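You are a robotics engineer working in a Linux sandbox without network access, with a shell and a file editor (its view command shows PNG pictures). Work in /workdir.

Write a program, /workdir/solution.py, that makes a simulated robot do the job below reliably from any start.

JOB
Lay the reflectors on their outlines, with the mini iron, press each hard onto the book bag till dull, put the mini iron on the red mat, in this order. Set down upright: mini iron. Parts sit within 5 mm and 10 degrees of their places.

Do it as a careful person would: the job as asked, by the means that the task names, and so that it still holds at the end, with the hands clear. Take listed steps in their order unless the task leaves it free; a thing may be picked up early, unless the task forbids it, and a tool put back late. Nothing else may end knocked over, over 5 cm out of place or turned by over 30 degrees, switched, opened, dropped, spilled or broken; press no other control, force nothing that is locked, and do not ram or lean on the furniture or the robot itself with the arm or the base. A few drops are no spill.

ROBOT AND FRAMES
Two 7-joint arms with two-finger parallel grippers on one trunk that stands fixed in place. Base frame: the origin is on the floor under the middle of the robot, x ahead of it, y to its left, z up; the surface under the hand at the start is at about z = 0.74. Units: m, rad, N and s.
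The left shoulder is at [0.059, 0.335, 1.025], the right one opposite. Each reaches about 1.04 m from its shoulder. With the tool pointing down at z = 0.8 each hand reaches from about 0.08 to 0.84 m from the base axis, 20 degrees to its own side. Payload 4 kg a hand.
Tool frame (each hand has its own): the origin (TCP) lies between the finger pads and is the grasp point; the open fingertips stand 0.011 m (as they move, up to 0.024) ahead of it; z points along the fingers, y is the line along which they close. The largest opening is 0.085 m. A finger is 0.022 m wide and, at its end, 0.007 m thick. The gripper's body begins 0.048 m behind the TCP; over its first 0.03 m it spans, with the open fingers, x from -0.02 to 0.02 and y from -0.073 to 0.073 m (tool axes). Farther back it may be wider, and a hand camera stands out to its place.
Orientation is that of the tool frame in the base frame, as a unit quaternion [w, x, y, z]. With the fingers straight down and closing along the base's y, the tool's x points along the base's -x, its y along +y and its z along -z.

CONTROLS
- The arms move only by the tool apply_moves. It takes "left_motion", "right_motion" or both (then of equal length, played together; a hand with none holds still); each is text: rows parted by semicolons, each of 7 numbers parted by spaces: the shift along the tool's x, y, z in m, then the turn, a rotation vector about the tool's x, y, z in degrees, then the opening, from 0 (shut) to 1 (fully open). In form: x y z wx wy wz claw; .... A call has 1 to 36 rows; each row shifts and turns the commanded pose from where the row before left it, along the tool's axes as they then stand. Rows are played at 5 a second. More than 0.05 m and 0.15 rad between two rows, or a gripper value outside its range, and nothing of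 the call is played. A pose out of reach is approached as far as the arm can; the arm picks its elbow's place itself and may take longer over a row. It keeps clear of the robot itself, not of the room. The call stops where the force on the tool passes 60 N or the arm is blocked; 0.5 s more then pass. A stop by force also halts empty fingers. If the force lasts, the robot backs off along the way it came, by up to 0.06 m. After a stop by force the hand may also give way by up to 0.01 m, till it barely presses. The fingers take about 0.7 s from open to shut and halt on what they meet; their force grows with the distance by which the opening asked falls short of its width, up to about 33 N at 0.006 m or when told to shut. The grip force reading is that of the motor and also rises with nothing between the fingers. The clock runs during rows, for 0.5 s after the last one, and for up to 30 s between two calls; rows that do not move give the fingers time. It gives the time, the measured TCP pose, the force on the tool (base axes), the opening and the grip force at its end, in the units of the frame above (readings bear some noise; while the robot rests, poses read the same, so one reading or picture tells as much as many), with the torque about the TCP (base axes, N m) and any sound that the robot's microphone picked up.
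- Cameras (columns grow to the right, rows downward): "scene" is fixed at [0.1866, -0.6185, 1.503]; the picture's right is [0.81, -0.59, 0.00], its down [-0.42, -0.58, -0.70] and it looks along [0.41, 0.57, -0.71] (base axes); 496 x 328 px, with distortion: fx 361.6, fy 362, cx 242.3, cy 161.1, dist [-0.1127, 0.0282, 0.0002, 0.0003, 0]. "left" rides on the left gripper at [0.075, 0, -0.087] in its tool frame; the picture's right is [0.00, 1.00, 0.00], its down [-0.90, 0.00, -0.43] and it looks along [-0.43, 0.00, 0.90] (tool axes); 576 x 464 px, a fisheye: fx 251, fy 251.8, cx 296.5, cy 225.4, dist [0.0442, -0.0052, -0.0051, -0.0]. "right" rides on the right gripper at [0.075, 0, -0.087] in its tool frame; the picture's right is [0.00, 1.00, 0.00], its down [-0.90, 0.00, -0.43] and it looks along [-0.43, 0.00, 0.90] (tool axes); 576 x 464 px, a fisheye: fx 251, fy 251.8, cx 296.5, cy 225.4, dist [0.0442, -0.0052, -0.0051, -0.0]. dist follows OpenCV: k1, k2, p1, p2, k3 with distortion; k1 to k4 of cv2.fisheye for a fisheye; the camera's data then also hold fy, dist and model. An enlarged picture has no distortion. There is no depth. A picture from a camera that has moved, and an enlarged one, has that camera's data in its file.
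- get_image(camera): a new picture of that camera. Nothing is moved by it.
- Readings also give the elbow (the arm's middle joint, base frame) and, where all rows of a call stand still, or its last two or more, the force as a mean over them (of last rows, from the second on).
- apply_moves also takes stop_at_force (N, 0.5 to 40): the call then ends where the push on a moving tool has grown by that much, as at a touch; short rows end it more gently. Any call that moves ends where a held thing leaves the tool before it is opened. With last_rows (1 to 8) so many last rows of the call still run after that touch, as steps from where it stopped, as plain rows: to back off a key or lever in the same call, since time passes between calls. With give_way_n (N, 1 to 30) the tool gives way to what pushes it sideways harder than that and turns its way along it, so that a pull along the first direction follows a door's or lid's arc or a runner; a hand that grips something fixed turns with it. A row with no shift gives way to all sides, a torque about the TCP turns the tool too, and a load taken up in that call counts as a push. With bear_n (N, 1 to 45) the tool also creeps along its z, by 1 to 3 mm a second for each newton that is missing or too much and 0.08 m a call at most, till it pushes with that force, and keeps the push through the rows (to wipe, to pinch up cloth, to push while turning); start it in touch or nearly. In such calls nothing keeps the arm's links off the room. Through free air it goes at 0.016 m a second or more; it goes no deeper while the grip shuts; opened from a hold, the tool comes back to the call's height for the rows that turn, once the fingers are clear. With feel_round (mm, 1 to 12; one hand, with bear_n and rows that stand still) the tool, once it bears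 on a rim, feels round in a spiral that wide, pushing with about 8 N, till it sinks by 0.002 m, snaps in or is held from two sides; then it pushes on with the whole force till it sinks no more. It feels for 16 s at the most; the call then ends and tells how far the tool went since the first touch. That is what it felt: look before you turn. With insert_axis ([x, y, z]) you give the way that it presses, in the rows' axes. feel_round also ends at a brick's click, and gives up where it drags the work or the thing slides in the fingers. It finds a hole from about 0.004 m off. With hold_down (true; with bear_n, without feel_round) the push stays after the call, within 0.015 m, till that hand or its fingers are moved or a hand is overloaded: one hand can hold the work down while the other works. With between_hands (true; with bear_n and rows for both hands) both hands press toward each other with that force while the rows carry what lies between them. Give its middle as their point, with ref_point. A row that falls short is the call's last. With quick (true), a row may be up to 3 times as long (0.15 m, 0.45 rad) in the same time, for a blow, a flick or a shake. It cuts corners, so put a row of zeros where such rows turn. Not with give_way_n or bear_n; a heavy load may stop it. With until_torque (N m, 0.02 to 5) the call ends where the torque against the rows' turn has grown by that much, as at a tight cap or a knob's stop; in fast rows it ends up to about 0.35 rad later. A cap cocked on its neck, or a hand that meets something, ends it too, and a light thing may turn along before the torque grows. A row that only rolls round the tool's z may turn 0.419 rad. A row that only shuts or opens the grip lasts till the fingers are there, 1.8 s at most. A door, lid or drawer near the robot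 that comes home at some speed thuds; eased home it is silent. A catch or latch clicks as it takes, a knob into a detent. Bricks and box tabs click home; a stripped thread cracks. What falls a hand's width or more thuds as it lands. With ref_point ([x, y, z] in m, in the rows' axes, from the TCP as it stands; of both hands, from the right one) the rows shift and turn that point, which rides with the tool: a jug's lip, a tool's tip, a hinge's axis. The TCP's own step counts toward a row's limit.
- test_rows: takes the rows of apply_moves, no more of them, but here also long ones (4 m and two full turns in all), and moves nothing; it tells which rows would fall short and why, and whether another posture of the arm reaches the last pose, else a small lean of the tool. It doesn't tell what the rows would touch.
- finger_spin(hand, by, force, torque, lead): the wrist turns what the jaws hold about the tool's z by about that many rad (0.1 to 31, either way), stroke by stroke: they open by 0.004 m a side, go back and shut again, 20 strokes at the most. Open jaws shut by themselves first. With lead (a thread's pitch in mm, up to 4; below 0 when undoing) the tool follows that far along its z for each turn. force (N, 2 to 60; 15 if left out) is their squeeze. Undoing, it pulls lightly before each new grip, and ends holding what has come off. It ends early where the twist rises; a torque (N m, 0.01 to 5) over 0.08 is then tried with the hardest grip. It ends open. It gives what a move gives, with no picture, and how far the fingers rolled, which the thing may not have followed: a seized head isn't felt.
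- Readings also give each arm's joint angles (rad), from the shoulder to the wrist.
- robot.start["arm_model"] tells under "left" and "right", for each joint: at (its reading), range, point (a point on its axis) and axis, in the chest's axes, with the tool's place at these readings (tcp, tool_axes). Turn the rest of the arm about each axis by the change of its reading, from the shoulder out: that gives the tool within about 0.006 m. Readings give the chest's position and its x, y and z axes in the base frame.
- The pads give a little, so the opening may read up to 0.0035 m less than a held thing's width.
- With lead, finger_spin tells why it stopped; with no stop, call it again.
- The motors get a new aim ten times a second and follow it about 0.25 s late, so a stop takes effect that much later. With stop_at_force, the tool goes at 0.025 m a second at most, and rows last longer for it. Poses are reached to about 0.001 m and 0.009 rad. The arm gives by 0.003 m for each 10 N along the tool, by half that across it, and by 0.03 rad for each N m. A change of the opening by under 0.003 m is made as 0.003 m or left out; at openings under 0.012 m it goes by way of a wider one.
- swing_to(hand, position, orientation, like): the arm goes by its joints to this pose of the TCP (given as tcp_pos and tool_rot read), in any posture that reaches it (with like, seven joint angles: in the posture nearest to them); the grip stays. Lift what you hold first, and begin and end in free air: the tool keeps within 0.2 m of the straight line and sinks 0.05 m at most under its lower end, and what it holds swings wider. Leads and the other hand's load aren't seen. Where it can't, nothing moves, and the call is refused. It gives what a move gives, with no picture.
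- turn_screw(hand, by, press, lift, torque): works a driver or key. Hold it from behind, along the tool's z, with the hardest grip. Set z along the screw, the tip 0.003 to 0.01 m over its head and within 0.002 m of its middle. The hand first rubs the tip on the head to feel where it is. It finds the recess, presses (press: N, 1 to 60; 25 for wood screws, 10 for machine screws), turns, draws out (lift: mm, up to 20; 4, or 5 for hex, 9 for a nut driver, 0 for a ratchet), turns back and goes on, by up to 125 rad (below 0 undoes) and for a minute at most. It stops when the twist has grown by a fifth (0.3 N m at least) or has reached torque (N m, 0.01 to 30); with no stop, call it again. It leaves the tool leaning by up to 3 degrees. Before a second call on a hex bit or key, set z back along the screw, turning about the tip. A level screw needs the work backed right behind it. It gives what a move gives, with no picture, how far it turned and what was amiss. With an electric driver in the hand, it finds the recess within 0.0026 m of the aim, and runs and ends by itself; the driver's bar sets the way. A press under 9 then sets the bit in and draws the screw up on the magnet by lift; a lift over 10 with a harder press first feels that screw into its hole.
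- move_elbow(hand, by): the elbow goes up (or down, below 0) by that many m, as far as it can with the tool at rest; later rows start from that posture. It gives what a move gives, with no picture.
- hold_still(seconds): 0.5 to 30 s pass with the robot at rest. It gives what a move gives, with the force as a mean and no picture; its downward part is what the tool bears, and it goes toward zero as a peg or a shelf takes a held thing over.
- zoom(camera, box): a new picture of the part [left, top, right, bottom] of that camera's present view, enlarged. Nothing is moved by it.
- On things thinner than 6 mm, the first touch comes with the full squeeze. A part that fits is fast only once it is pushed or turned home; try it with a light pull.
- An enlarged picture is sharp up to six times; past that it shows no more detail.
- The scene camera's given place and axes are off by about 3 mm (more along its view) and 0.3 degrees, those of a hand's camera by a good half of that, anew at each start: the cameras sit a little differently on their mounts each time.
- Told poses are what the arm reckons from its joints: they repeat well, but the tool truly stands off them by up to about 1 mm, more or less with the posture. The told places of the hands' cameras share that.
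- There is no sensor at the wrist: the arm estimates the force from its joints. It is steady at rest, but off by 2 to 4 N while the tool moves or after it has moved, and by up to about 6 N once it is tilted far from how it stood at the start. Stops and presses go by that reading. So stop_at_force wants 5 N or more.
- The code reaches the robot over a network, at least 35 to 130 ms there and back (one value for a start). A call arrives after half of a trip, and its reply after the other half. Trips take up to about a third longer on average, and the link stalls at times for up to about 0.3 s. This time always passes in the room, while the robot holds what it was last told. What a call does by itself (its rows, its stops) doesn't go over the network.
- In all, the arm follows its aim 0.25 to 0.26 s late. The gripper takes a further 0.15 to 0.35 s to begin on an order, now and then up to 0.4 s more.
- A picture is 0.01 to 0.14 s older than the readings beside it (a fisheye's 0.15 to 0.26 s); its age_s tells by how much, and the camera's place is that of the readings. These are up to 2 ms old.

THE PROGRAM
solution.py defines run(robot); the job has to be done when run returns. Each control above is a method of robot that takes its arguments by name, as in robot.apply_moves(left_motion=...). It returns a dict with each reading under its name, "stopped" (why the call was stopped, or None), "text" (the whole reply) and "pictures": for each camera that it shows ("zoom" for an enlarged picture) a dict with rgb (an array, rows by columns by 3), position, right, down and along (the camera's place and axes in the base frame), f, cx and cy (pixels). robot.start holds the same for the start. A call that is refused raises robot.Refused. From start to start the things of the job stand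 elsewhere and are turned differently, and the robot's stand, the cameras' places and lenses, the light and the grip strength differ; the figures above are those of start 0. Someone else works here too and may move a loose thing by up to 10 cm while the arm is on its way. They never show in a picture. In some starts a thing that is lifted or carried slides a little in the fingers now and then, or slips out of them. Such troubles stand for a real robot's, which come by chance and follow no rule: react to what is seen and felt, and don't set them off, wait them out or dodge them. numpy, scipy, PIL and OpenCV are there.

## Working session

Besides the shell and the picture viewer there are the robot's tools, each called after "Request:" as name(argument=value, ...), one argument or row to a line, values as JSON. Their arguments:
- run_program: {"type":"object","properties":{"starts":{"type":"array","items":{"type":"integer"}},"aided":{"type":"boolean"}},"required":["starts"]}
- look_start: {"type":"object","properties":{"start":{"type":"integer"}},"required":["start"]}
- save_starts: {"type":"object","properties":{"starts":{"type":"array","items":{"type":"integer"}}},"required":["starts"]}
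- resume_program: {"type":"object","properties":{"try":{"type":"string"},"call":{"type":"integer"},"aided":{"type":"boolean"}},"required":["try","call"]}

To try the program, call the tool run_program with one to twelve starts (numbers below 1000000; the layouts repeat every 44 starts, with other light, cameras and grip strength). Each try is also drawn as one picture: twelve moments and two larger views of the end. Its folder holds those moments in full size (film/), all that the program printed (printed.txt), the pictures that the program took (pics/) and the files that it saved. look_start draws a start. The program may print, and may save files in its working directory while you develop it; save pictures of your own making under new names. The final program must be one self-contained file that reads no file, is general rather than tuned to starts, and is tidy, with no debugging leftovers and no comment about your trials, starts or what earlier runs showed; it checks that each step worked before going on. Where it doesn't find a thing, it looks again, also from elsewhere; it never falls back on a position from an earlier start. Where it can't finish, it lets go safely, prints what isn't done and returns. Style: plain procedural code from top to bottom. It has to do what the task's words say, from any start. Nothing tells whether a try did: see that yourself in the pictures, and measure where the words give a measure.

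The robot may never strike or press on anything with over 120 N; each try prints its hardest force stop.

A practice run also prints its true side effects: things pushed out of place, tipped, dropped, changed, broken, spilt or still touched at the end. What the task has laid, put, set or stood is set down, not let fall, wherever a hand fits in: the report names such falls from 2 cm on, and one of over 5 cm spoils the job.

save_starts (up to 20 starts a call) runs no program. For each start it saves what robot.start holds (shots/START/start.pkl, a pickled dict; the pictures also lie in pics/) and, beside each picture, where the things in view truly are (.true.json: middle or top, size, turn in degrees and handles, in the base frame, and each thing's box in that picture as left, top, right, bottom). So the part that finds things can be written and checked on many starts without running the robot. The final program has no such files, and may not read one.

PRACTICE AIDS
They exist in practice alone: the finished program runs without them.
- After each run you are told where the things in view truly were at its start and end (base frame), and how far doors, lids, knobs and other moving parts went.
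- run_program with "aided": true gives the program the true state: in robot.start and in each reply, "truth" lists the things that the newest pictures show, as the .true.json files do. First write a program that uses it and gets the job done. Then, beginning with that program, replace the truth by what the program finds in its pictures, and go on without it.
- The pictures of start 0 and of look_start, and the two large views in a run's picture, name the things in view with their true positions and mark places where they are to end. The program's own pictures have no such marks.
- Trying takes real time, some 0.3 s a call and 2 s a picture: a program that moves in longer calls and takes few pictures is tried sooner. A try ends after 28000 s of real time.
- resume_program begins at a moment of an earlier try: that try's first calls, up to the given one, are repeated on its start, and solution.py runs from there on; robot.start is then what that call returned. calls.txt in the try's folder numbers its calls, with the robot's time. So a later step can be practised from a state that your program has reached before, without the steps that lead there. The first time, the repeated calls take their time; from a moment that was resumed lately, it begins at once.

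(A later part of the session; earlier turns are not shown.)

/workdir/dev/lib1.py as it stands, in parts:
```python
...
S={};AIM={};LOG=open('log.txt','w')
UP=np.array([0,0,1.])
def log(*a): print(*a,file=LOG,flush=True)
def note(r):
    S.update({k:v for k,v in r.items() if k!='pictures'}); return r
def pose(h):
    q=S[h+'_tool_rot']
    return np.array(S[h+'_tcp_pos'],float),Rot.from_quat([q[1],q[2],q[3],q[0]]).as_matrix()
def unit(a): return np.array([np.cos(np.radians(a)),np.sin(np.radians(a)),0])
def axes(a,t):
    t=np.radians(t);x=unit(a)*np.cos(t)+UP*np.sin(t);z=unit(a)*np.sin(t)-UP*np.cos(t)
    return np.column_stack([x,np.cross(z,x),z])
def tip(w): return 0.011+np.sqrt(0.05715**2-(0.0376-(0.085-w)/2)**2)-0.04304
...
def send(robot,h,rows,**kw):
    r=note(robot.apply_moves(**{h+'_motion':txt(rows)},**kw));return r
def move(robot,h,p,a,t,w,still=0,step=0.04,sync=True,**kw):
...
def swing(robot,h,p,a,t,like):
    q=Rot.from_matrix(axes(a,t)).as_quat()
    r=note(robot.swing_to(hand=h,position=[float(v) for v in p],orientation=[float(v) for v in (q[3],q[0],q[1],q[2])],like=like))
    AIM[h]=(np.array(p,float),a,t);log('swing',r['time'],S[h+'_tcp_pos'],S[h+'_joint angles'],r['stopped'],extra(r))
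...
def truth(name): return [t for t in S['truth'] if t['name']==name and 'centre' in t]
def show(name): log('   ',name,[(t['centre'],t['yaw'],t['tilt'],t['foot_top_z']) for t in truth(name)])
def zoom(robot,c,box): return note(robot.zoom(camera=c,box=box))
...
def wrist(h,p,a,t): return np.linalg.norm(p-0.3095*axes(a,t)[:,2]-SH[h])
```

View /workdir/dev/a.png

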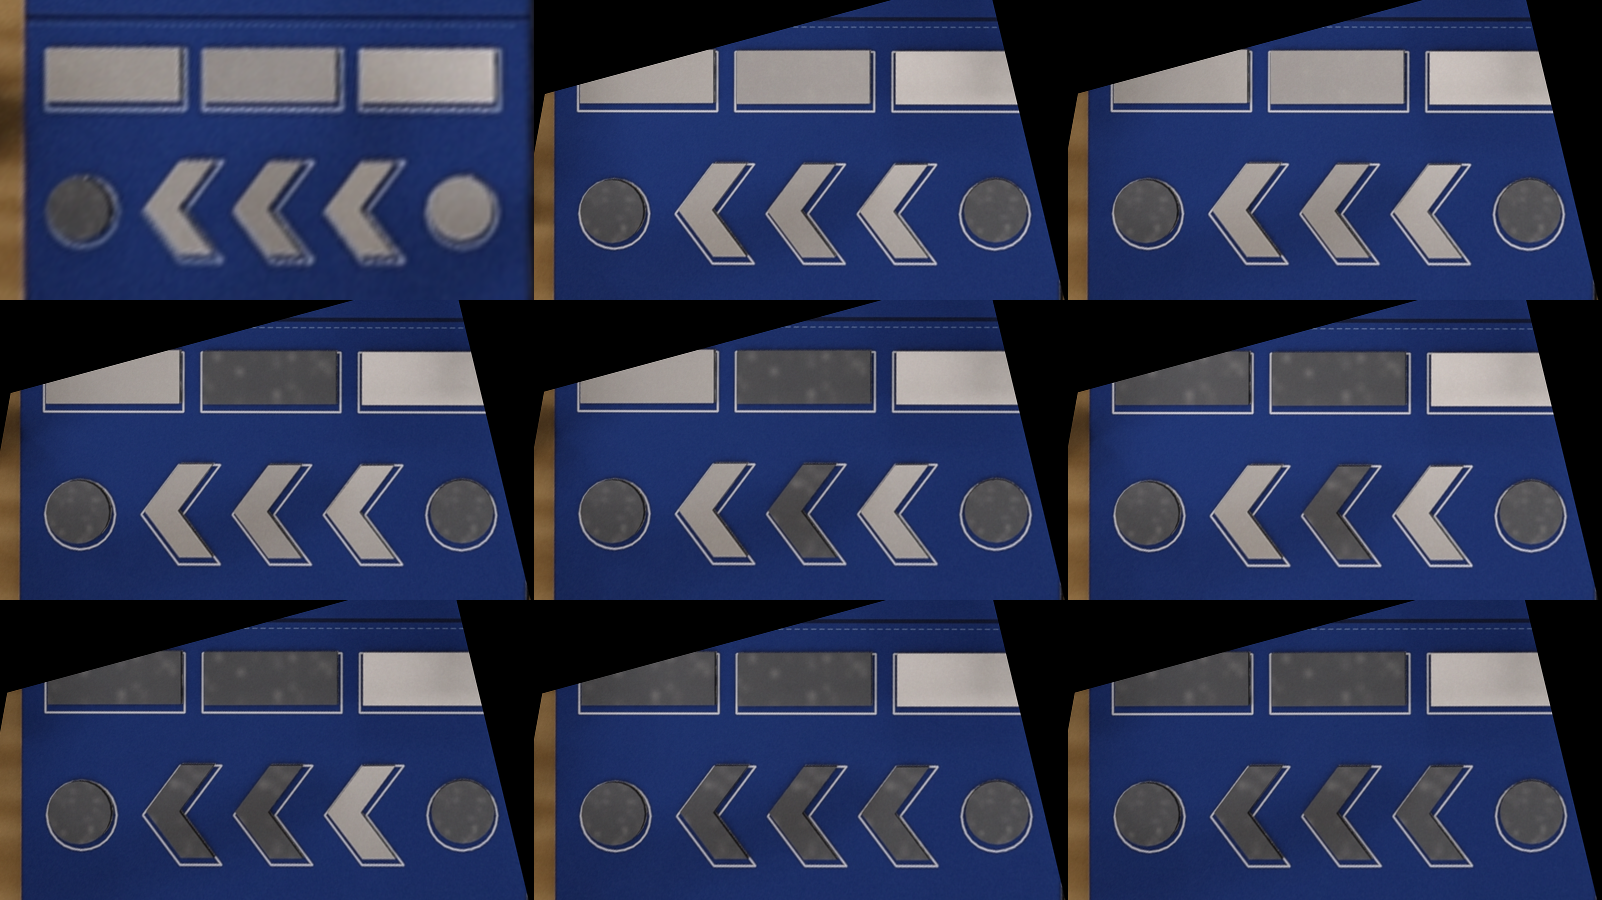

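```bash
cd /workdir; cat dev/lib1.py > solution.py; cat >> solution.py <<'E'
W={'chevron':0.056,'dot':0.038,'bar':0.032}
PICS=[]
def tcp_for(c,a,t,w,depth):
    R=axes(a,t);h=depth+0.001
    off=0.011 if t==0 else 0.5*min(0.022,h/np.tan(np.radians(t)))-0.5*h*np.tan(np.radians(t))
    corner=c-depth*UP-off*unit(a)
    return corner-tip(w)*R[:,2]+0.011*R[:,0]
def shot(robot,h,box,tag,**kw):
    r=zoom(robot,h,box) if box else note(robot.get_image(camera=h))
    p=dict(r['pictures']['zoom' if box else h]);p.update(tag=tag,hand=h,truth=r['truth'],tcp=pose(h),opening=S[h+'_opening'],**kw);PICS.append(p)
def run(robot):
    import pickle
    try: work(robot)
    finally: pickle.dump(PICS,open('pics.pkl','wb'))
def work(robot):
    note(robot.start)
    park={'left':[0.42,0.38,0.98],'right':[0.42,-0.38,0.98]}
    b=np.array(truth('book bag')[0]['centre'])
    swing(robot,'right',park['right'],90,0,[-0.5,0.3,-0.4,1.6,0.2,1.2,1.3])
    swing(robot,'left',[0.5,0.3,1.0],-90,0,[-0.3,0.3,-0.4,1.6,0.2,1.2,1.3])
    move(robot,'left',[b[0]-0.04,b[1]+0.3,0.95],-90,0,0.085,still=1);shot(robot,'left',None,'survey')
    move(robot,'left',[b[0]-0.04,b[1]+0.08,0.95],-90,15,0.085,still=1);shot(robot,'left',[150,40,440,330],'bag')
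    def free(k):
        b=np.array(truth('book bag')[0]['centre'])
        return [t for t in truth('reflective '+k) if min(np.linalg.norm(np.array(t['centre'][:2])-g) for g in goals(k))>0.006]
    def goals(k):
        B=truth('book bag')[0];b=np.array(B['centre'][:2]);u=unit(B['yaw']+90)[:2];v=unit(B['yaw']+180)[:2]
        return [b+x*u+y*v for x,y in {'chevron':[(0.01,d) for d in(0.055,0,-0.055)],'dot':[(0.01,d) for d in(0.115,-0.115)],'bar':[(-0.07,d) for d in(0.095,0,-0.095)]}[k]]
    seen={}
    def watch(tag):
        for n in('book bag','mini iron','red mat','reflector board','reflective chevron','reflective dot','reflective bar'):
            now=[(t['centre'],t['yaw'],t['tilt']) for t in truth(n)]
            if n in seen and len(now)==len(seen[n]):
                for x,y in zip(seen[n],now):
                    if np.linalg.norm(np.subtract(x[0],y[0]))>0.003: log('CHANGE',tag,n,x,'->',y)
            if now: seen[n]=now
    watch('start')
    for k in W:
        for gi in range(len(goals(k))):
          for attempt in range(2):
            if not free(k): break
            P=max(free(k),key=lambda t:t['centre'][1]);c=np.array([*P['centre'][:2],P['foot_top_z'][0]])
            w=W[k];g=np.array([*goals(k)[gi],0.765]);best=None;dy=P['yaw']+90;by=truth('book bag')[0]['yaw']+90
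            for t in range(0,36,5):
                for h,sg in(('left',-1),('right',1)):
                    if k=='chevron': a0=90*sg+dy;a1=90*sg+by;c1=c+0.01*unit(90+dy);g1=g+0.01*unit(90+by)
                    if k=='dot': a0=a1=90*sg;c1=c;g1=g
                    if k=='bar': a0=(dy+90)%180-90;a1=90*sg+by;c1=c-0.026*unit(a0);g1=g-0.026*unit(a1)
                    p0=tcp_for(c1,a0,t,w,0.003);p1=tcp_for(g1,a1,t,w,0.003)
                    if best is None and max(wrist(h,p0+0.05*UP,a0,t),wrist(h,p1+0.04*UP,a1,t))<0.718: best=(h,a0,a1,t,p0,p1)
            h,a0,a1,t,p0,p1=best;log('=====',k,best)
            o='right' if h=='left' else 'left'
            if np.linalg.norm(AIM[o][0]-park[o])>0.01: move(robot,o,park[o],AIM[o][1],0,0.085)
            move(robot,h,p0+0.11*UP-0.05*unit(a0),a0,t,0.085,still=1);shot(robot,h,[166,40,426,300],'over',kind=k);watch('over')
            move(robot,h,p0+0.028*UP,a0,t,w+0.014,still=1);shot(robot,h,[206,150,386,330],'hover',kind=k);watch('hover')
            if min(np.linalg.norm(np.array(x['centre'][:2])-c[:2]) for x in truth('reflective '+k))>0.004: continue
            move(robot,h,p0,a0,t,w+0.014,step=0.004,stop_at_force=5)
            send(robot,h,[[0,0,0,0,0,0,(w+d)/0.085] for d in (0.008,0.004,0.0,-0.004,-0.008,-0.008)]);watch('grip')
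            move(robot,h,p0+0.035*UP,a0,t,0,step=0.015);seen.pop('reflective '+k)
            move(robot,h,p1+0.02*UP-0.03*unit(a1),a1,t,0,still=1);shot(robot,h,[196,130,396,330],'held',kind=k);show('reflective '+k)
            if S[h+'_opening']<0.02: log('LOST');move(robot,h,AIM[h][0]+0.05*UP,AIM[h][1],t,0.085);continue
            move(robot,h,p1+0.012*UP,a1,t,0)
            move(robot,h,p1-0.005*UP,a1,t,0,step=0.004,stop_at_force=5);show('reflective '+k)
            if gi==0: shot(robot,h,[196,150,396,350],'down',kind=k)
            move(robot,h,AIM[h][0],a1,t,w+0.012,still=2)
            move(robot,h,p1+0.03*UP,a1,t,w+0.012)
            move(robot,h,p1+0.09*UP-0.05*unit(a1),a1,t,0.085,still=1);shot(robot,h,[186,50,406,270],'check',kind=k);seen.pop('reflective '+k,0);watch('check')
            d=min((np.array(x['centre'])-g for x in truth('reflective '+k)),key=np.linalg.norm);log('OFF',k,h,t,d*1000)
            break
    move(robot,'left',park['left'],-90,0,0.085)
    h='right';t=15
    def at(xy,z,a):
        R=axes(a,t);return np.array([*xy,z+0.0315])-tip(0.0275)*R[:,2]+0.011*R[:,0]
    for i in range(3):
        I=truth('mini iron')[0];a=I['yaw'];p=at(I['handles'][0][:2],I['foot_top_z'][0],a)
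        move(robot,h,p+0.17*UP-0.04*unit(a),a,t,0.085,still=1);shot(robot,h,[146,30,446,330],'iron over');watch('iron over')
        move(robot,h,p+0.07*UP,a,t,0.06,still=1);shot(robot,h,[176,100,416,340],'iron hover');watch('iron hover')
        if np.linalg.norm(np.subtract(I['centre'],truth('mini iron')[0]['centre']))<0.003: break
    move(robot,h,p+0.01*UP,a,t,0.05,step=0.02)
    move(robot,h,p-0.01*UP,a,t,0.04,step=0.004,stop_at_force=5)
    move(robot,h,AIM[h][0]+0.0005*UP,a,t,0,still=3)
    move(robot,h,p+0.035*UP,a,t,0,step=0.02,still=1);show('mini iron');shot(robot,h,None,'iron held')
    seen.pop('mini iron')
    for k in('dot','bar','chevron'):
        for g in goals(k):
            best=min((a for a in ([90] if k=='bar' else range(0,91,15))),key=lambda a:max(0.70,wrist(h,at(g,0.79,a),a,t)))
            q=at(g,0.7674,best);a=best
            move(robot,h,q+0.02*UP,a,t,0,still=1);log('IRON',g,a,truth('mini iron')[0]['centre'],truth('mini iron')[0]['yaw'],truth('mini iron')[0]['tilt'])
            shot(robot,h,None,'press',kind=k)
            if S[h+'_opening']<0.02: log('LOST IRON');return
            move(robot,h,q-0.01*UP,a,t,0,step=0.004,stop_at_force=6)
            send(robot,h,[[0]*7]*34,bear_n=28,insert_axis=[float(v) for v in axes(a,t).T@-UP]);log('bear',S[h+'_tcp_pos'],S[h+'_force'],S['stopped'])
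            AIM[h]=(AIM[h][0]-0.0003*28*UP,a,t)
            move(robot,h,q+0.025*UP,a,t,0,step=0.02);seen.pop('mini iron',0);watch('press')
    a=0;m=truth('red mat')[0]['centre'];p=at([m[0]-0.016,m[1]],0.754,a)
    move(robot,h,p+0.04*UP,a,t,0,still=1)
    move(robot,'left',[b[0]-0.04,b[1]+0.16,0.95],-90,15,0.085,still=1);shot(robot,'left',[150,20,440,310],'dull')
    move(robot,h,p-0.01*UP,a,t,0,step=0.004,stop_at_force=7)
    move(robot,h,AIM[h][0],a,t,0.06,still=2)
    move(robot,h,p+0.1*UP,a,t,0.06)
E
```

```text
(no output)
```

Request:
run_program(
  starts=[2,3,4,5,6,7,9,12,16,20],
  aided=true,
)

```text
start 2: the program ran to its end; ended at 296 s after 185 calls; force stops 0; side effects: none; picture: runs/013_start2/film.png
truly, at the start (base frame, m): book bag middle [0.604, 0.02, 0.756], turned -90.0 degrees; reflective chevron middle [0.607, 0.383, 0.757], turned -90.0 degrees; reflective chevron middle [0.607, 0.315, 0.757], turned -90.0 degrees; reflective chevron middle [0.607, 0.247, 0.757], turned -90.0 degrees; reflective dot middle [0.522, 0.36, 0.757], turned -90.0 degrees; reflective dot middle [0.522, 0.27, 0.757], turned -90.0 degrees; reflective bar middle [0.697, 0.383, 0.757], turned -90.0 degrees; reflective bar middle [0.697, 0.315, 0.757], turned -90.0 degrees; reflective bar middle [0.697, 0.247, 0.757], turned -90.0 degrees; mini iron middle [0.591, -0.27, 0.792], turned 0.0 degrees; red mat top [0.587, -0.27, 0.754], turned 0.0 degrees; mini iron slider middle [0.631, -0.27, 0.792], slid to 0.011 (shut 0.0, open 0.011); red mat middle [0.587, -0.27, 0.751], turned 0.0 degrees; reflector board middle [0.607, 0.02, 0.748], turned -90.0 degrees
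truly, at the end (base frame, m): book bag middle [0.606, 0.022, 0.756], turned -90.0 degrees; reflective chevron middle [0.616, 0.077, 0.766], turned -90.0 degrees; reflective chevron middle [0.616, 0.021, 0.766], turned -89.0 degrees; reflective chevron middle [0.616, -0.033, 0.766], turned -90.0 degrees; reflective dot middle [0.617, 0.137, 0.766], turned -90.0 degrees; reflective dot middle [0.616, -0.092, 0.766], turned -90.0 degrees; reflective bar middle [0.537, 0.117, 0.766], turned -180.0 degrees; reflective bar middle [0.536, 0.021, 0.766], turned 180.0 degrees; reflective bar middle [0.536, -0.073, 0.766], turned 180.0 degrees; mini iron middle [0.592, -0.27, 0.792], turned 0.0 degrees; red mat top [0.587, -0.27, 0.754], turned 0.0 degrees; mini iron slider middle [0.632, -0.27, 0.792], slid to 0.011 (shut 0.0, open 0.011); red mat middle [0.587, -0.27, 0.751], turned 0.0 degrees; reflector board middle [0.607, 0.02, 0.748], turned -90.0 degrees; reflector leaflet middle [0.885, 0.047, 0.873], turned -90.0 degrees
truly, parts that move: mini iron slider slides from 0 (shut) to 11 (open) mm: 11 at the start, 11 to 11 on the way, 11 at the end

start 3: the program ran to its end; ended at 304 s after 187 calls; force stops 0; side effects: none; picture: runs/013_start3/film.png
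truly, at the start (base frame, m): book bag middle [0.604, -0.08, 0.756], turned -90.0 degrees; reflective chevron middle [0.607, 0.283, 0.757], turned -90.0 degrees; reflective chevron middle [0.607, 0.215, 0.757], turned -90.0 degrees; reflective chevron middle [0.607, 0.147, 0.757], turned -90.0 degrees; reflective dot middle [0.522, 0.26, 0.757], turned -90.0 degrees; reflective dot middle [0.522, 0.17, 0.757], turned -90.0 degrees; reflective bar middle [0.697, 0.283, 0.757], turned -90.0 degrees; reflective bar middle [0.697, 0.215, 0.757], turned -90.0 degrees; reflective bar middle [0.697, 0.147, 0.757], turned -90.0 degrees; mini iron middle [0.591, -0.37, 0.792], turned 0.0 degrees; red mat top [0.587, -0.37, 0.754], turned 0.0 degrees; mini iron slider middle [0.631, -0.37, 0.792], slid to 0.011 (shut 0.0, open 0.011); red mat middle [0.587, -0.37, 0.751], turned 0.0 degrees; reflector board middle [0.607, -0.08, 0.748], turned -90.0 degrees
truly, at the end (base frame, m): book bag middle [0.606, -0.078, 0.756], turned -90.0 degrees; reflective chevron middle [0.616, -0.022, 0.766], turned -90.0 degrees; reflective chevron middle [0.616, -0.079, 0.766], turned -90.0 degrees; reflective chevron middle [0.616, -0.134, 0.766], turned -90.0 degrees; reflective dot middle [0.616, 0.037, 0.766], turned -90.0 degrees; reflective dot middle [0.616, -0.193, 0.766], turned -90.0 degrees; reflective bar middle [0.536, 0.015, 0.766], turned -180.0 degrees; reflective bar middle [0.535, -0.081, 0.766], turned 180.0 degrees; reflective bar middle [0.535, -0.176, 0.766], turned 180.0 degrees; mini iron middle [0.59, -0.371, 0.792], turned 0.0 degrees; red mat top [0.587, -0.37, 0.754], turned 0.0 degrees; mini iron slider middle [0.631, -0.371, 0.792], slid to 0.011 (shut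 0.0, open 0.011); red mat middle [0.587, -0.37, 0.751], turned 0.0 degrees; reflector board middle [0.607, -0.08, 0.748], turned -90.0 degrees; reflector leaflet middle [0.884, -0.092, 0.873], turned -89.0 degrees
truly, parts that move: mini iron slider slides from 0 (shut) to 11 (open) mm: 11 at the start, 11 to 11 on the way, 11 at the end

start 4: the program ran to its end; ended at 316 s after 189 calls; force stops 0; side effects: none; picture: runs/013_start4/film.png
truly, at the start (base frame, m): book bag middle [0.604, -0.13, 0.756], turned -90.0 degrees; reflective chevron middle [0.607, 0.233, 0.757], turned -90.0 degrees; reflective chevron middle [0.607, 0.165, 0.757], turned -90.0 degrees; reflective chevron middle [0.607, 0.097, 0.757], turned -90.0 degrees; reflective dot middle [0.522, 0.21, 0.757], turned -90.0 degrees; reflective dot middle [0.522, 0.12, 0.757], turned -90.0 degrees; reflective bar middle [0.697, 0.233, 0.757], turned -90.0 degrees; reflective bar middle [0.697, 0.165, 0.757], turned -90.0 degrees; reflective bar middle [0.697, 0.097, 0.757], turned -90.0 degrees; mini iron middle [0.591, -0.42, 0.792], turned 0.0 degrees; red mat top [0.587, -0.42, 0.754], turned 0.0 degrees; mini iron slider middle [0.631, -0.42, 0.792], slid to 0.011 (shut 0.0, open 0.011); red mat middle [0.587, -0.42, 0.751], turned 0.0 degrees; reflector board middle [0.607, -0.13, 0.748], turned -90.0 degrees
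truly, at the end (base frame, m): book bag middle [0.608, -0.128, 0.756], turned -90.0 degrees; reflective chevron middle [0.636, 0.048, 0.753], turned -63.0 degrees; reflective chevron middle [0.648, 0.039, 0.762], turned -63.0 degrees; reflective chevron middle [0.621, -0.305, 0.753], turned -93.0 degrees; reflective dot middle [0.624, 0.046, 0.75], turned -86.0 degrees; reflective dot middle [0.618, -0.313, 0.75], turned -97.0 degrees; reflective bar middle [0.498, 0.007, 0.766], turned 159.0 degrees; reflective bar middle [0.486, -0.099, 0.766], turned 180.0 degrees; reflective bar middle [0.531, -0.319, 0.759], turned -177.0 degrees; mini iron middle [0.59, -0.421, 0.792], turned 0.0 degrees; red mat top [0.588, -0.42, 0.754], turned 0.0 degrees; mini iron slider middle [0.63, -0.421, 0.792], slid to 0.011 (shut 0.0, open 0.011); red mat middle [0.588, -0.42, 0.751], turned 0.0 degrees; reflector board middle [0.608, -0.13, 0.748], turned -90.0 degrees; reflector leaflet middle [0.874, -0.13, 0.873], turned -90.0 degrees
truly, parts that move: mini iron slider slides from 0 (shut) to 11 (open) mm: 11 at the start, 11 to 11 on the way, 11 at the end

start 5: the program ran to its end; ended at 305 s after 187 calls; force stops 0; side effects: none; picture: runs/013_start5/film.png
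truly, at the start (base frame, m): book bag middle [0.604, -0.03, 0.756], turned -90.0 degrees; reflective chevron middle [0.607, 0.333, 0.757], turned -90.0 degrees; reflective chevron middle [0.607, 0.265, 0.757], turned -90.0 degrees; reflective chevron middle [0.607, 0.197, 0.757], turned -90.0 degrees; reflective dot middle [0.522, 0.31, 0.757], turned -90.0 degrees; reflective dot middle [0.522, 0.22, 0.757], turned -90.0 degrees; reflective bar middle [0.697, 0.333, 0.757], turned -90.0 degrees; reflective bar middle [0.697, 0.265, 0.757], turned -90.0 degrees; reflective bar middle [0.697, 0.197, 0.757], turned -90.0 degrees; mini iron middle [0.591, -0.32, 0.792], turned 0.0 degrees; red mat top [0.587, -0.32, 0.754], turned 0.0 degrees; mini iron slider middle [0.631, -0.32, 0.792], slid to 0.011 (shut 0.0, open 0.011); red mat middle [0.587, -0.32, 0.751], turned 0.0 degrees; reflector board middle [0.607, -0.03, 0.748], turned -90.0 degrees
truly, at the end (base frame, m): book bag middle [0.607, -0.028, 0.756], turned -90.0 degrees; reflective chevron middle [0.617, 0.027, 0.766], turned -90.0 degrees; reflective chevron middle [0.617, -0.028, 0.766], turned -90.0 degrees; reflective chevron middle [0.617, -0.084, 0.766], turned -90.0 degrees; reflective dot middle [0.617, 0.086, 0.766], turned -90.0 degrees; reflective dot middle [0.616, -0.143, 0.766], turned -90.0 degrees; reflective bar middle [0.536, 0.065, 0.766], turned 180.0 degrees; reflective bar middle [0.536, -0.03, 0.766], turned -180.0 degrees; reflective bar middle [0.536, -0.126, 0.766], turned 180.0 degrees; mini iron middle [0.591, -0.32, 0.792], turned 0.0 degrees; red mat top [0.587, -0.32, 0.754], turned 0.0 degrees; mini iron slider middle [0.631, -0.32, 0.792], slid to 0.011 (shut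 0.0, open 0.011); red mat middle [0.587, -0.32, 0.751], turned 0.0 degrees; reflector board middle [0.607, -0.03, 0.748], turned -90.0 degrees; reflector leaflet middle [0.876, -0.035, 0.873], turned -90.0 degrees
truly, parts that move: mini iron slider slides from 0 (shut) to 11 (open) mm: 11 at the start, 11 to 11 on the way, 11 at the end

start 6: the program ran to its end; ended at 309 s after 187 calls; force stops 0; side effects: none; picture: runs/013_start6/film.png
truly, at the start (base frame, m): book bag middle [0.604, -0.03, 0.756], turned -90.0 degrees; reflective chevron middle [0.607, 0.333, 0.757], turned -90.0 degrees; reflective chevron middle [0.607, 0.265, 0.757], turned -90.0 degrees; reflective chevron middle [0.607, 0.197, 0.757], turned -90.0 degrees; reflective dot middle [0.522, 0.31, 0.757], turned -90.0 degrees; reflective dot middle [0.522, 0.22, 0.757], turned -90.0 degrees; reflective bar middle [0.697, 0.333, 0.757], turned -90.0 degrees; reflective bar middle [0.697, 0.265, 0.757], turned -90.0 degrees; reflective bar middle [0.697, 0.197, 0.757], turned -90.0 degrees; mini iron middle [0.591, -0.32, 0.792], turned 0.0 degrees; red mat top [0.587, -0.32, 0.754], turned 0.0 degrees; mini iron slider middle [0.631, -0.32, 0.792], slid to 0.011 (shut 0.0, open 0.011); red mat middle [0.587, -0.32, 0.751], turned 0.0 degrees; reflector board middle [0.607, -0.03, 0.748], turned -90.0 degrees
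truly, at the end (base frame, m): book bag middle [0.606, -0.028, 0.756], turned -90.0 degrees; reflective chevron middle [0.617, 0.026, 0.766], turned -90.0 degrees; reflective chevron middle [0.617, -0.028, 0.766], turned -90.0 degrees; reflective chevron middle [0.616, -0.084, 0.766], turned -90.0 degrees; reflective dot middle [0.616, 0.087, 0.766], turned -90.0 degrees; reflective dot middle [0.617, -0.142, 0.766], turned -82.0 degrees; reflective bar middle [0.536, 0.066, 0.766], turned -180.0 degrees; reflective bar middle [0.536, -0.03, 0.766], turned -180.0 degrees; reflective bar middle [0.536, -0.125, 0.766], turned 180.0 degrees; mini iron middle [0.593, -0.32, 0.792], turned 0.0 degrees; red mat top [0.588, -0.319, 0.754], turned 0.0 degrees; mini iron slider middle [0.633, -0.32, 0.792], slid to 0.011 (shut 0.0, open 0.011); red mat middle [0.588, -0.319, 0.751], turned 0.0 degrees; reflector board middle [0.607, -0.03, 0.748], turned -90.0 degrees; reflector leaflet middle [0.883, -0.015, 0.873], turned -90.0 degrees
truly, parts that move: mini iron slider slides from 0 (shut) to 11 (open) mm: 11 at the start, 11 to 11 on the way, 11 at the end

start 7: the program ran to its end; ended at 197 s after 143 calls; force stops 0; side effects: none; picture: runs/013_start7/film.png
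truly, at the start (base frame, m): book bag middle [0.604, -0.08, 0.756], turned -90.0 degrees; reflective chevron middle [0.607, 0.283, 0.757], turned -90.0 degrees; reflective chevron middle [0.607, 0.215, 0.757], turned -90.0 degrees; reflective chevron middle [0.607, 0.147, 0.757], turned -90.0 degrees; reflective dot middle [0.522, 0.26, 0.757], turned -90.0 degrees; reflective dot middle [0.522, 0.17, 0.757], turned -90.0 degrees; reflective bar middle [0.697, 0.283, 0.757], turned -90.0 degrees; reflective bar middle [0.697, 0.215, 0.757], turned -90.0 degrees; reflective bar middle [0.697, 0.147, 0.757], turned -90.0 degrees; mini iron middle [0.591, -0.37, 0.792], turned 0.0 degrees; red mat top [0.587, -0.37, 0.754], turned 0.0 degrees; reflector board middle [0.607, -0.08, 0.748], turned -90.0 degrees; mini iron slider middle [0.631, -0.37, 0.792], slid to 0.011 (shut 0.0, open 0.011); red mat middle [0.587, -0.37, 0.751], turned 0.0 degrees
truly, at the end (base frame, m): book bag middle [0.606, -0.039, 0.756], turned -90.0 degrees; reflective chevron middle [0.617, 0.016, 0.766], turned -90.0 degrees; reflective chevron middle [0.611, -0.038, 0.766], turned -90.0 degrees; reflective chevron middle [0.617, -0.092, 0.766], turned -90.0 degrees; reflective dot middle [0.616, 0.077, 0.766], turned -91.0 degrees; reflective dot middle [0.617, -0.155, 0.766], turned -90.0 degrees; reflective bar middle [0.537, 0.056, 0.766], turned -180.0 degrees; reflective bar middle [0.537, -0.04, 0.766], turned -180.0 degrees; reflective bar middle [0.537, -0.135, 0.766], turned -180.0 degrees; mini iron middle [0.624, -0.254, 0.787], turned 9.0 degrees; red mat top [0.587, -0.369, 0.754], turned 0.0 degrees; reflector board middle [0.607, -0.079, 0.748], turned -90.0 degrees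; mini iron slider middle [0.664, -0.247, 0.787], slid to 0.011 (shut 0.0, open 0.011); red mat middle [0.587, -0.369, 0.751], turned 0.0 degrees; reflector leaflet middle [0.885, -0.125, 0.873], turned -90.0 degrees
truly, parts that move: mini iron slider slides from 0 (shut) to 11 (open) mm: 11 at the start, 11 to 11 on the way, 11 at the end

start 9: the program ran to its end; ended at 304 s after 185 calls; force stops 0; side effects: none; picture: runs/013_start9/film.png
truly, at the start (base frame, m): book bag middle [0.654, 0.02, 0.756], turned -90.0 degrees; reflective chevron middle [0.657, 0.383, 0.757], turned -90.0 degrees; reflective chevron middle [0.657, 0.315, 0.757], turned -90.0 degrees; reflective chevron middle [0.657, 0.247, 0.757], turned -90.0 degrees; reflective dot middle [0.572, 0.36, 0.757], turned -90.0 degrees; reflective dot middle [0.572, 0.27, 0.757], turned -90.0 degrees; reflective bar middle [0.747, 0.383, 0.757], turned -90.0 degrees; reflective bar middle [0.747, 0.315, 0.757], turned -90.0 degrees; reflective bar middle [0.747, 0.247, 0.757], turned -90.0 degrees; mini iron middle [0.641, -0.27, 0.792], turned 0.0 degrees; red mat top [0.637, -0.27, 0.754], turned 0.0 degrees; mini iron slider middle [0.681, -0.27, 0.792], slid to 0.011 (shut 0.0, open 0.011); red mat middle [0.637, -0.27, 0.751], turned 0.0 degrees
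truly, at the end (base frame, m): book bag middle [0.656, 0.022, 0.756], turned -90.0 degrees; reflective chevron middle [0.666, 0.076, 0.766], turned -87.0 degrees; reflective chevron middle [0.666, 0.022, 0.766], turned -89.0 degrees; reflective chevron middle [0.666, -0.033, 0.766], turned -90.0 degrees; reflective dot middle [0.666, 0.136, 0.766], turned -90.0 degrees; reflective dot middle [0.666, -0.093, 0.766], turned -90.0 degrees; reflective bar middle [0.586, 0.116, 0.766], turned -180.0 degrees; reflective bar middle [0.586, 0.02, 0.766], turned -180.0 degrees; reflective bar middle [0.585, -0.075, 0.766], turned -180.0 degrees; mini iron middle [0.641, -0.27, 0.792], turned 0.0 degrees; red mat top [0.637, -0.27, 0.754], turned 0.0 degrees; mini iron slider middle [0.681, -0.27, 0.792], slid to 0.011 (shut 0.0, open 0.011); red mat middle [0.637, -0.27, 0.751], turned 0.0 degrees; reflector board middle [0.657, 0.02, 0.748], turned -90.0 degrees; reflector leaflet middle [0.932, -0.005, 0.873], turned -90.0 degrees
truly, parts that move: mini iron slider slides from 0 (shut) to 11 (open) mm: 11 at the start, 11 to 11 on the way, 11 at the end

start 12: the program ran to its end; ended at 293 s after 185 calls; force stops 0; side effects: none; picture: runs/013_start12/film.png
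truly, at the start (base frame, m): book bag middle [0.654, 0.07, 0.756], turned -90.0 degrees; reflective chevron middle [0.657, 0.433, 0.757], turned -90.0 degrees; reflective chevron middle [0.657, 0.365, 0.757], turned -90.0 degrees; reflective chevron middle [0.657, 0.297, 0.757], turned -90.0 degrees; reflective dot middle [0.572, 0.41, 0.757], turned -90.0 degrees; reflective dot middle [0.572, 0.32, 0.757], turned -90.0 degrees; reflective bar middle [0.747, 0.433, 0.757], turned -90.0 degrees; reflective bar middle [0.747, 0.365, 0.757], turned -90.0 degrees; reflective bar middle [0.747, 0.297, 0.757], turned -90.0 degrees; mini iron middle [0.641, -0.22, 0.792], turned 0.0 degrees; red mat top [0.637, -0.22, 0.754], turned 0.0 degrees; mini iron slider middle [0.681, -0.22, 0.792], slid to 0.011 (shut 0.0, open 0.011); red mat middle [0.637, -0.22, 0.751], turned 0.0 degrees; reflector board middle [0.657, 0.07, 0.748], turned -90.0 degrees
truly, at the end (base frame, m): book bag middle [0.656, 0.072, 0.756], turned -90.0 degrees; reflective chevron middle [0.667, 0.127, 0.766], turned -90.0 degrees; reflective chevron middle [0.667, 0.071, 0.766], turned -90.0 degrees; reflective chevron middle [0.666, 0.016, 0.766], turned -90.0 degrees; reflective dot middle [0.666, 0.187, 0.766], turned -83.0 degrees; reflective dot middle [0.666, -0.043, 0.766], turned -90.0 degrees; reflective bar middle [0.587, 0.166, 0.766], turned 180.0 degrees; reflective bar middle [0.586, 0.071, 0.766], turned 180.0 degrees; reflective bar middle [0.586, -0.025, 0.766], turned 180.0 degrees; mini iron middle [0.642, -0.22, 0.792], turned 0.0 degrees; red mat top [0.637, -0.22, 0.754], turned 0.0 degrees; mini iron slider middle [0.682, -0.22, 0.792], slid to 0.011 (shut 0.0, open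 0.011); red mat middle [0.637, -0.22, 0.751], turned 0.0 degrees; reflector board middle [0.657, 0.07, 0.748], turned -90.0 degrees; reflector leaflet middle [0.937, 0.057, 0.873], turned -90.0 degrees
truly, parts that move: mini iron slider slides from 0 (shut) to 11 (open) mm: 11 at the start, 11 to 11 on the way, 11 at the end

start 16: the program ran to its end; ended at 313 s after 192 calls; force stops 0; side effects: none; picture: runs/013_start16/film.png
truly, at the start (base frame, m): book bag middle [0.654, -0.08, 0.756], turned -90.0 degrees; reflective chevron middle [0.657, 0.283, 0.757], turned -90.0 degrees; reflective chevron middle [0.657, 0.215, 0.757], turned -90.0 degrees; reflective chevron middle [0.657, 0.147, 0.757], turned -90.0 degrees; reflective dot middle [0.572, 0.26, 0.757], turned -90.0 degrees; reflective dot middle [0.572, 0.17, 0.757], turned -90.0 degrees; reflective bar middle [0.747, 0.283, 0.757], turned -90.0 degrees; reflective bar middle [0.747, 0.215, 0.757], turned -90.0 degrees; reflective bar middle [0.747, 0.147, 0.757], turned -90.0 degrees; mini iron middle [0.641, -0.37, 0.792], turned 0.0 degrees; red mat top [0.637, -0.37, 0.754], turned 0.0 degrees; mini iron slider middle [0.681, -0.37, 0.792], slid to 0.011 (shut 0.0, open 0.011); red mat middle [0.637, -0.37, 0.751], turned 0.0 degrees; reflector board middle [0.657, -0.08, 0.748], turned -90.0 degrees
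truly, at the end (base frame, m): book bag middle [0.657, -0.078, 0.756], turned -90.0 degrees; reflective chevron middle [0.666, -0.024, 0.766], turned -90.0 degrees; reflective chevron middle [0.666, -0.078, 0.766], turned -90.0 degrees; reflective chevron middle [0.666, -0.134, 0.766], turned -90.0 degrees; reflective dot middle [0.666, 0.036, 0.766], turned -90.0 degrees; reflective dot middle [0.578, 0.17, 0.757], turned -91.0 degrees; reflective bar middle [0.587, 0.017, 0.766], turned -180.0 degrees; reflective bar middle [0.586, -0.08, 0.766], turned 180.0 degrees; reflective bar middle [0.585, -0.174, 0.766], turned 180.0 degrees; mini iron middle [0.642, -0.37, 0.792], turned 0.0 degrees; red mat top [0.638, -0.37, 0.754], turned 0.0 degrees; mini iron slider middle [0.682, -0.37, 0.792], slid to 0.011 (shut 0.0, open 0.011); red mat middle [0.638, -0.37, 0.751], turned 0.0 degrees; reflector board middle [0.657, -0.08, 0.748], turned -90.0 degrees; reflector leaflet middle [0.932, -0.064, 0.873], turned -91.0 degrees
truly, parts that move: mini iron slider slides from 0 (shut) to 11 (open) mm: 11 at the start, 11 to 11 on the way, 11 at the end

start 20: the program ran to its end; ended at 327 s after 189 calls; force stops 0; side effects: none; picture: runs/013_start20/film.png
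truly, at the start (base frame, m): book bag middle [0.654, -0.13, 0.756], turned -90.0 degrees; reflective chevron middle [0.657, 0.233, 0.757], turned -90.0 degrees; reflective chevron middle [0.657, 0.165, 0.757], turned -90.0 degrees; reflective chevron middle [0.657, 0.097, 0.757], turned -90.0 degrees; reflective dot middle [0.572, 0.21, 0.757], turned -90.0 degrees; reflective dot middle [0.572, 0.12, 0.757], turned -90.0 degrees; reflective bar middle [0.747, 0.233, 0.757], turned -90.0 degrees; reflective bar middle [0.747, 0.165, 0.757], turned -90.0 degrees; reflective bar middle [0.747, 0.097, 0.757], turned -90.0 degrees; mini iron middle [0.641, -0.42, 0.792], turned 0.0 degrees; red mat top [0.637, -0.42, 0.754], turned 0.0 degrees; reflector board middle [0.657, -0.13, 0.748], turned -90.0 degrees; mini iron slider middle [0.681, -0.42, 0.792], slid to 0.011 (shut 0.0, open 0.011); red mat middle [0.637, -0.42, 0.751], turned 0.0 degrees
truly, at the end (base frame, m): book bag middle [0.657, -0.129, 0.756], turned -90.0 degrees; reflective chevron middle [0.667, -0.074, 0.766], turned -90.0 degrees; reflective chevron middle [0.666, -0.129, 0.766], turned -90.0 degrees; reflective chevron middle [0.666, -0.184, 0.766], turned -90.0 degrees; reflective dot middle [0.667, -0.015, 0.766], turned -90.0 degrees; reflective dot middle [0.668, -0.244, 0.766], turned -90.0 degrees; reflective bar middle [0.586, -0.033, 0.766], turned 180.0 degrees; reflective bar middle [0.586, -0.128, 0.766], turned 180.0 degrees; reflective bar middle [0.586, -0.224, 0.766], turned 180.0 degrees; mini iron middle [0.641, -0.42, 0.792], turned 0.0 degrees; mini iron slider middle [0.682, -0.42, 0.792], slid to 0.011 (shut 0.0, open 0.011); red mat middle [0.637, -0.42, 0.751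], turned 0.0 degrees; reflector board middle [0.657, -0.13, 0.748], turned -90.0 degrees; reflector leaflet middle [0.924, -0.13, 0.873], turned -90.0 degrees
truly, parts that move: mini iron slider slides from 0 (shut) to 11 (open) mm: 11 at the start, 11 to 11 on the way, 11 at the end
```

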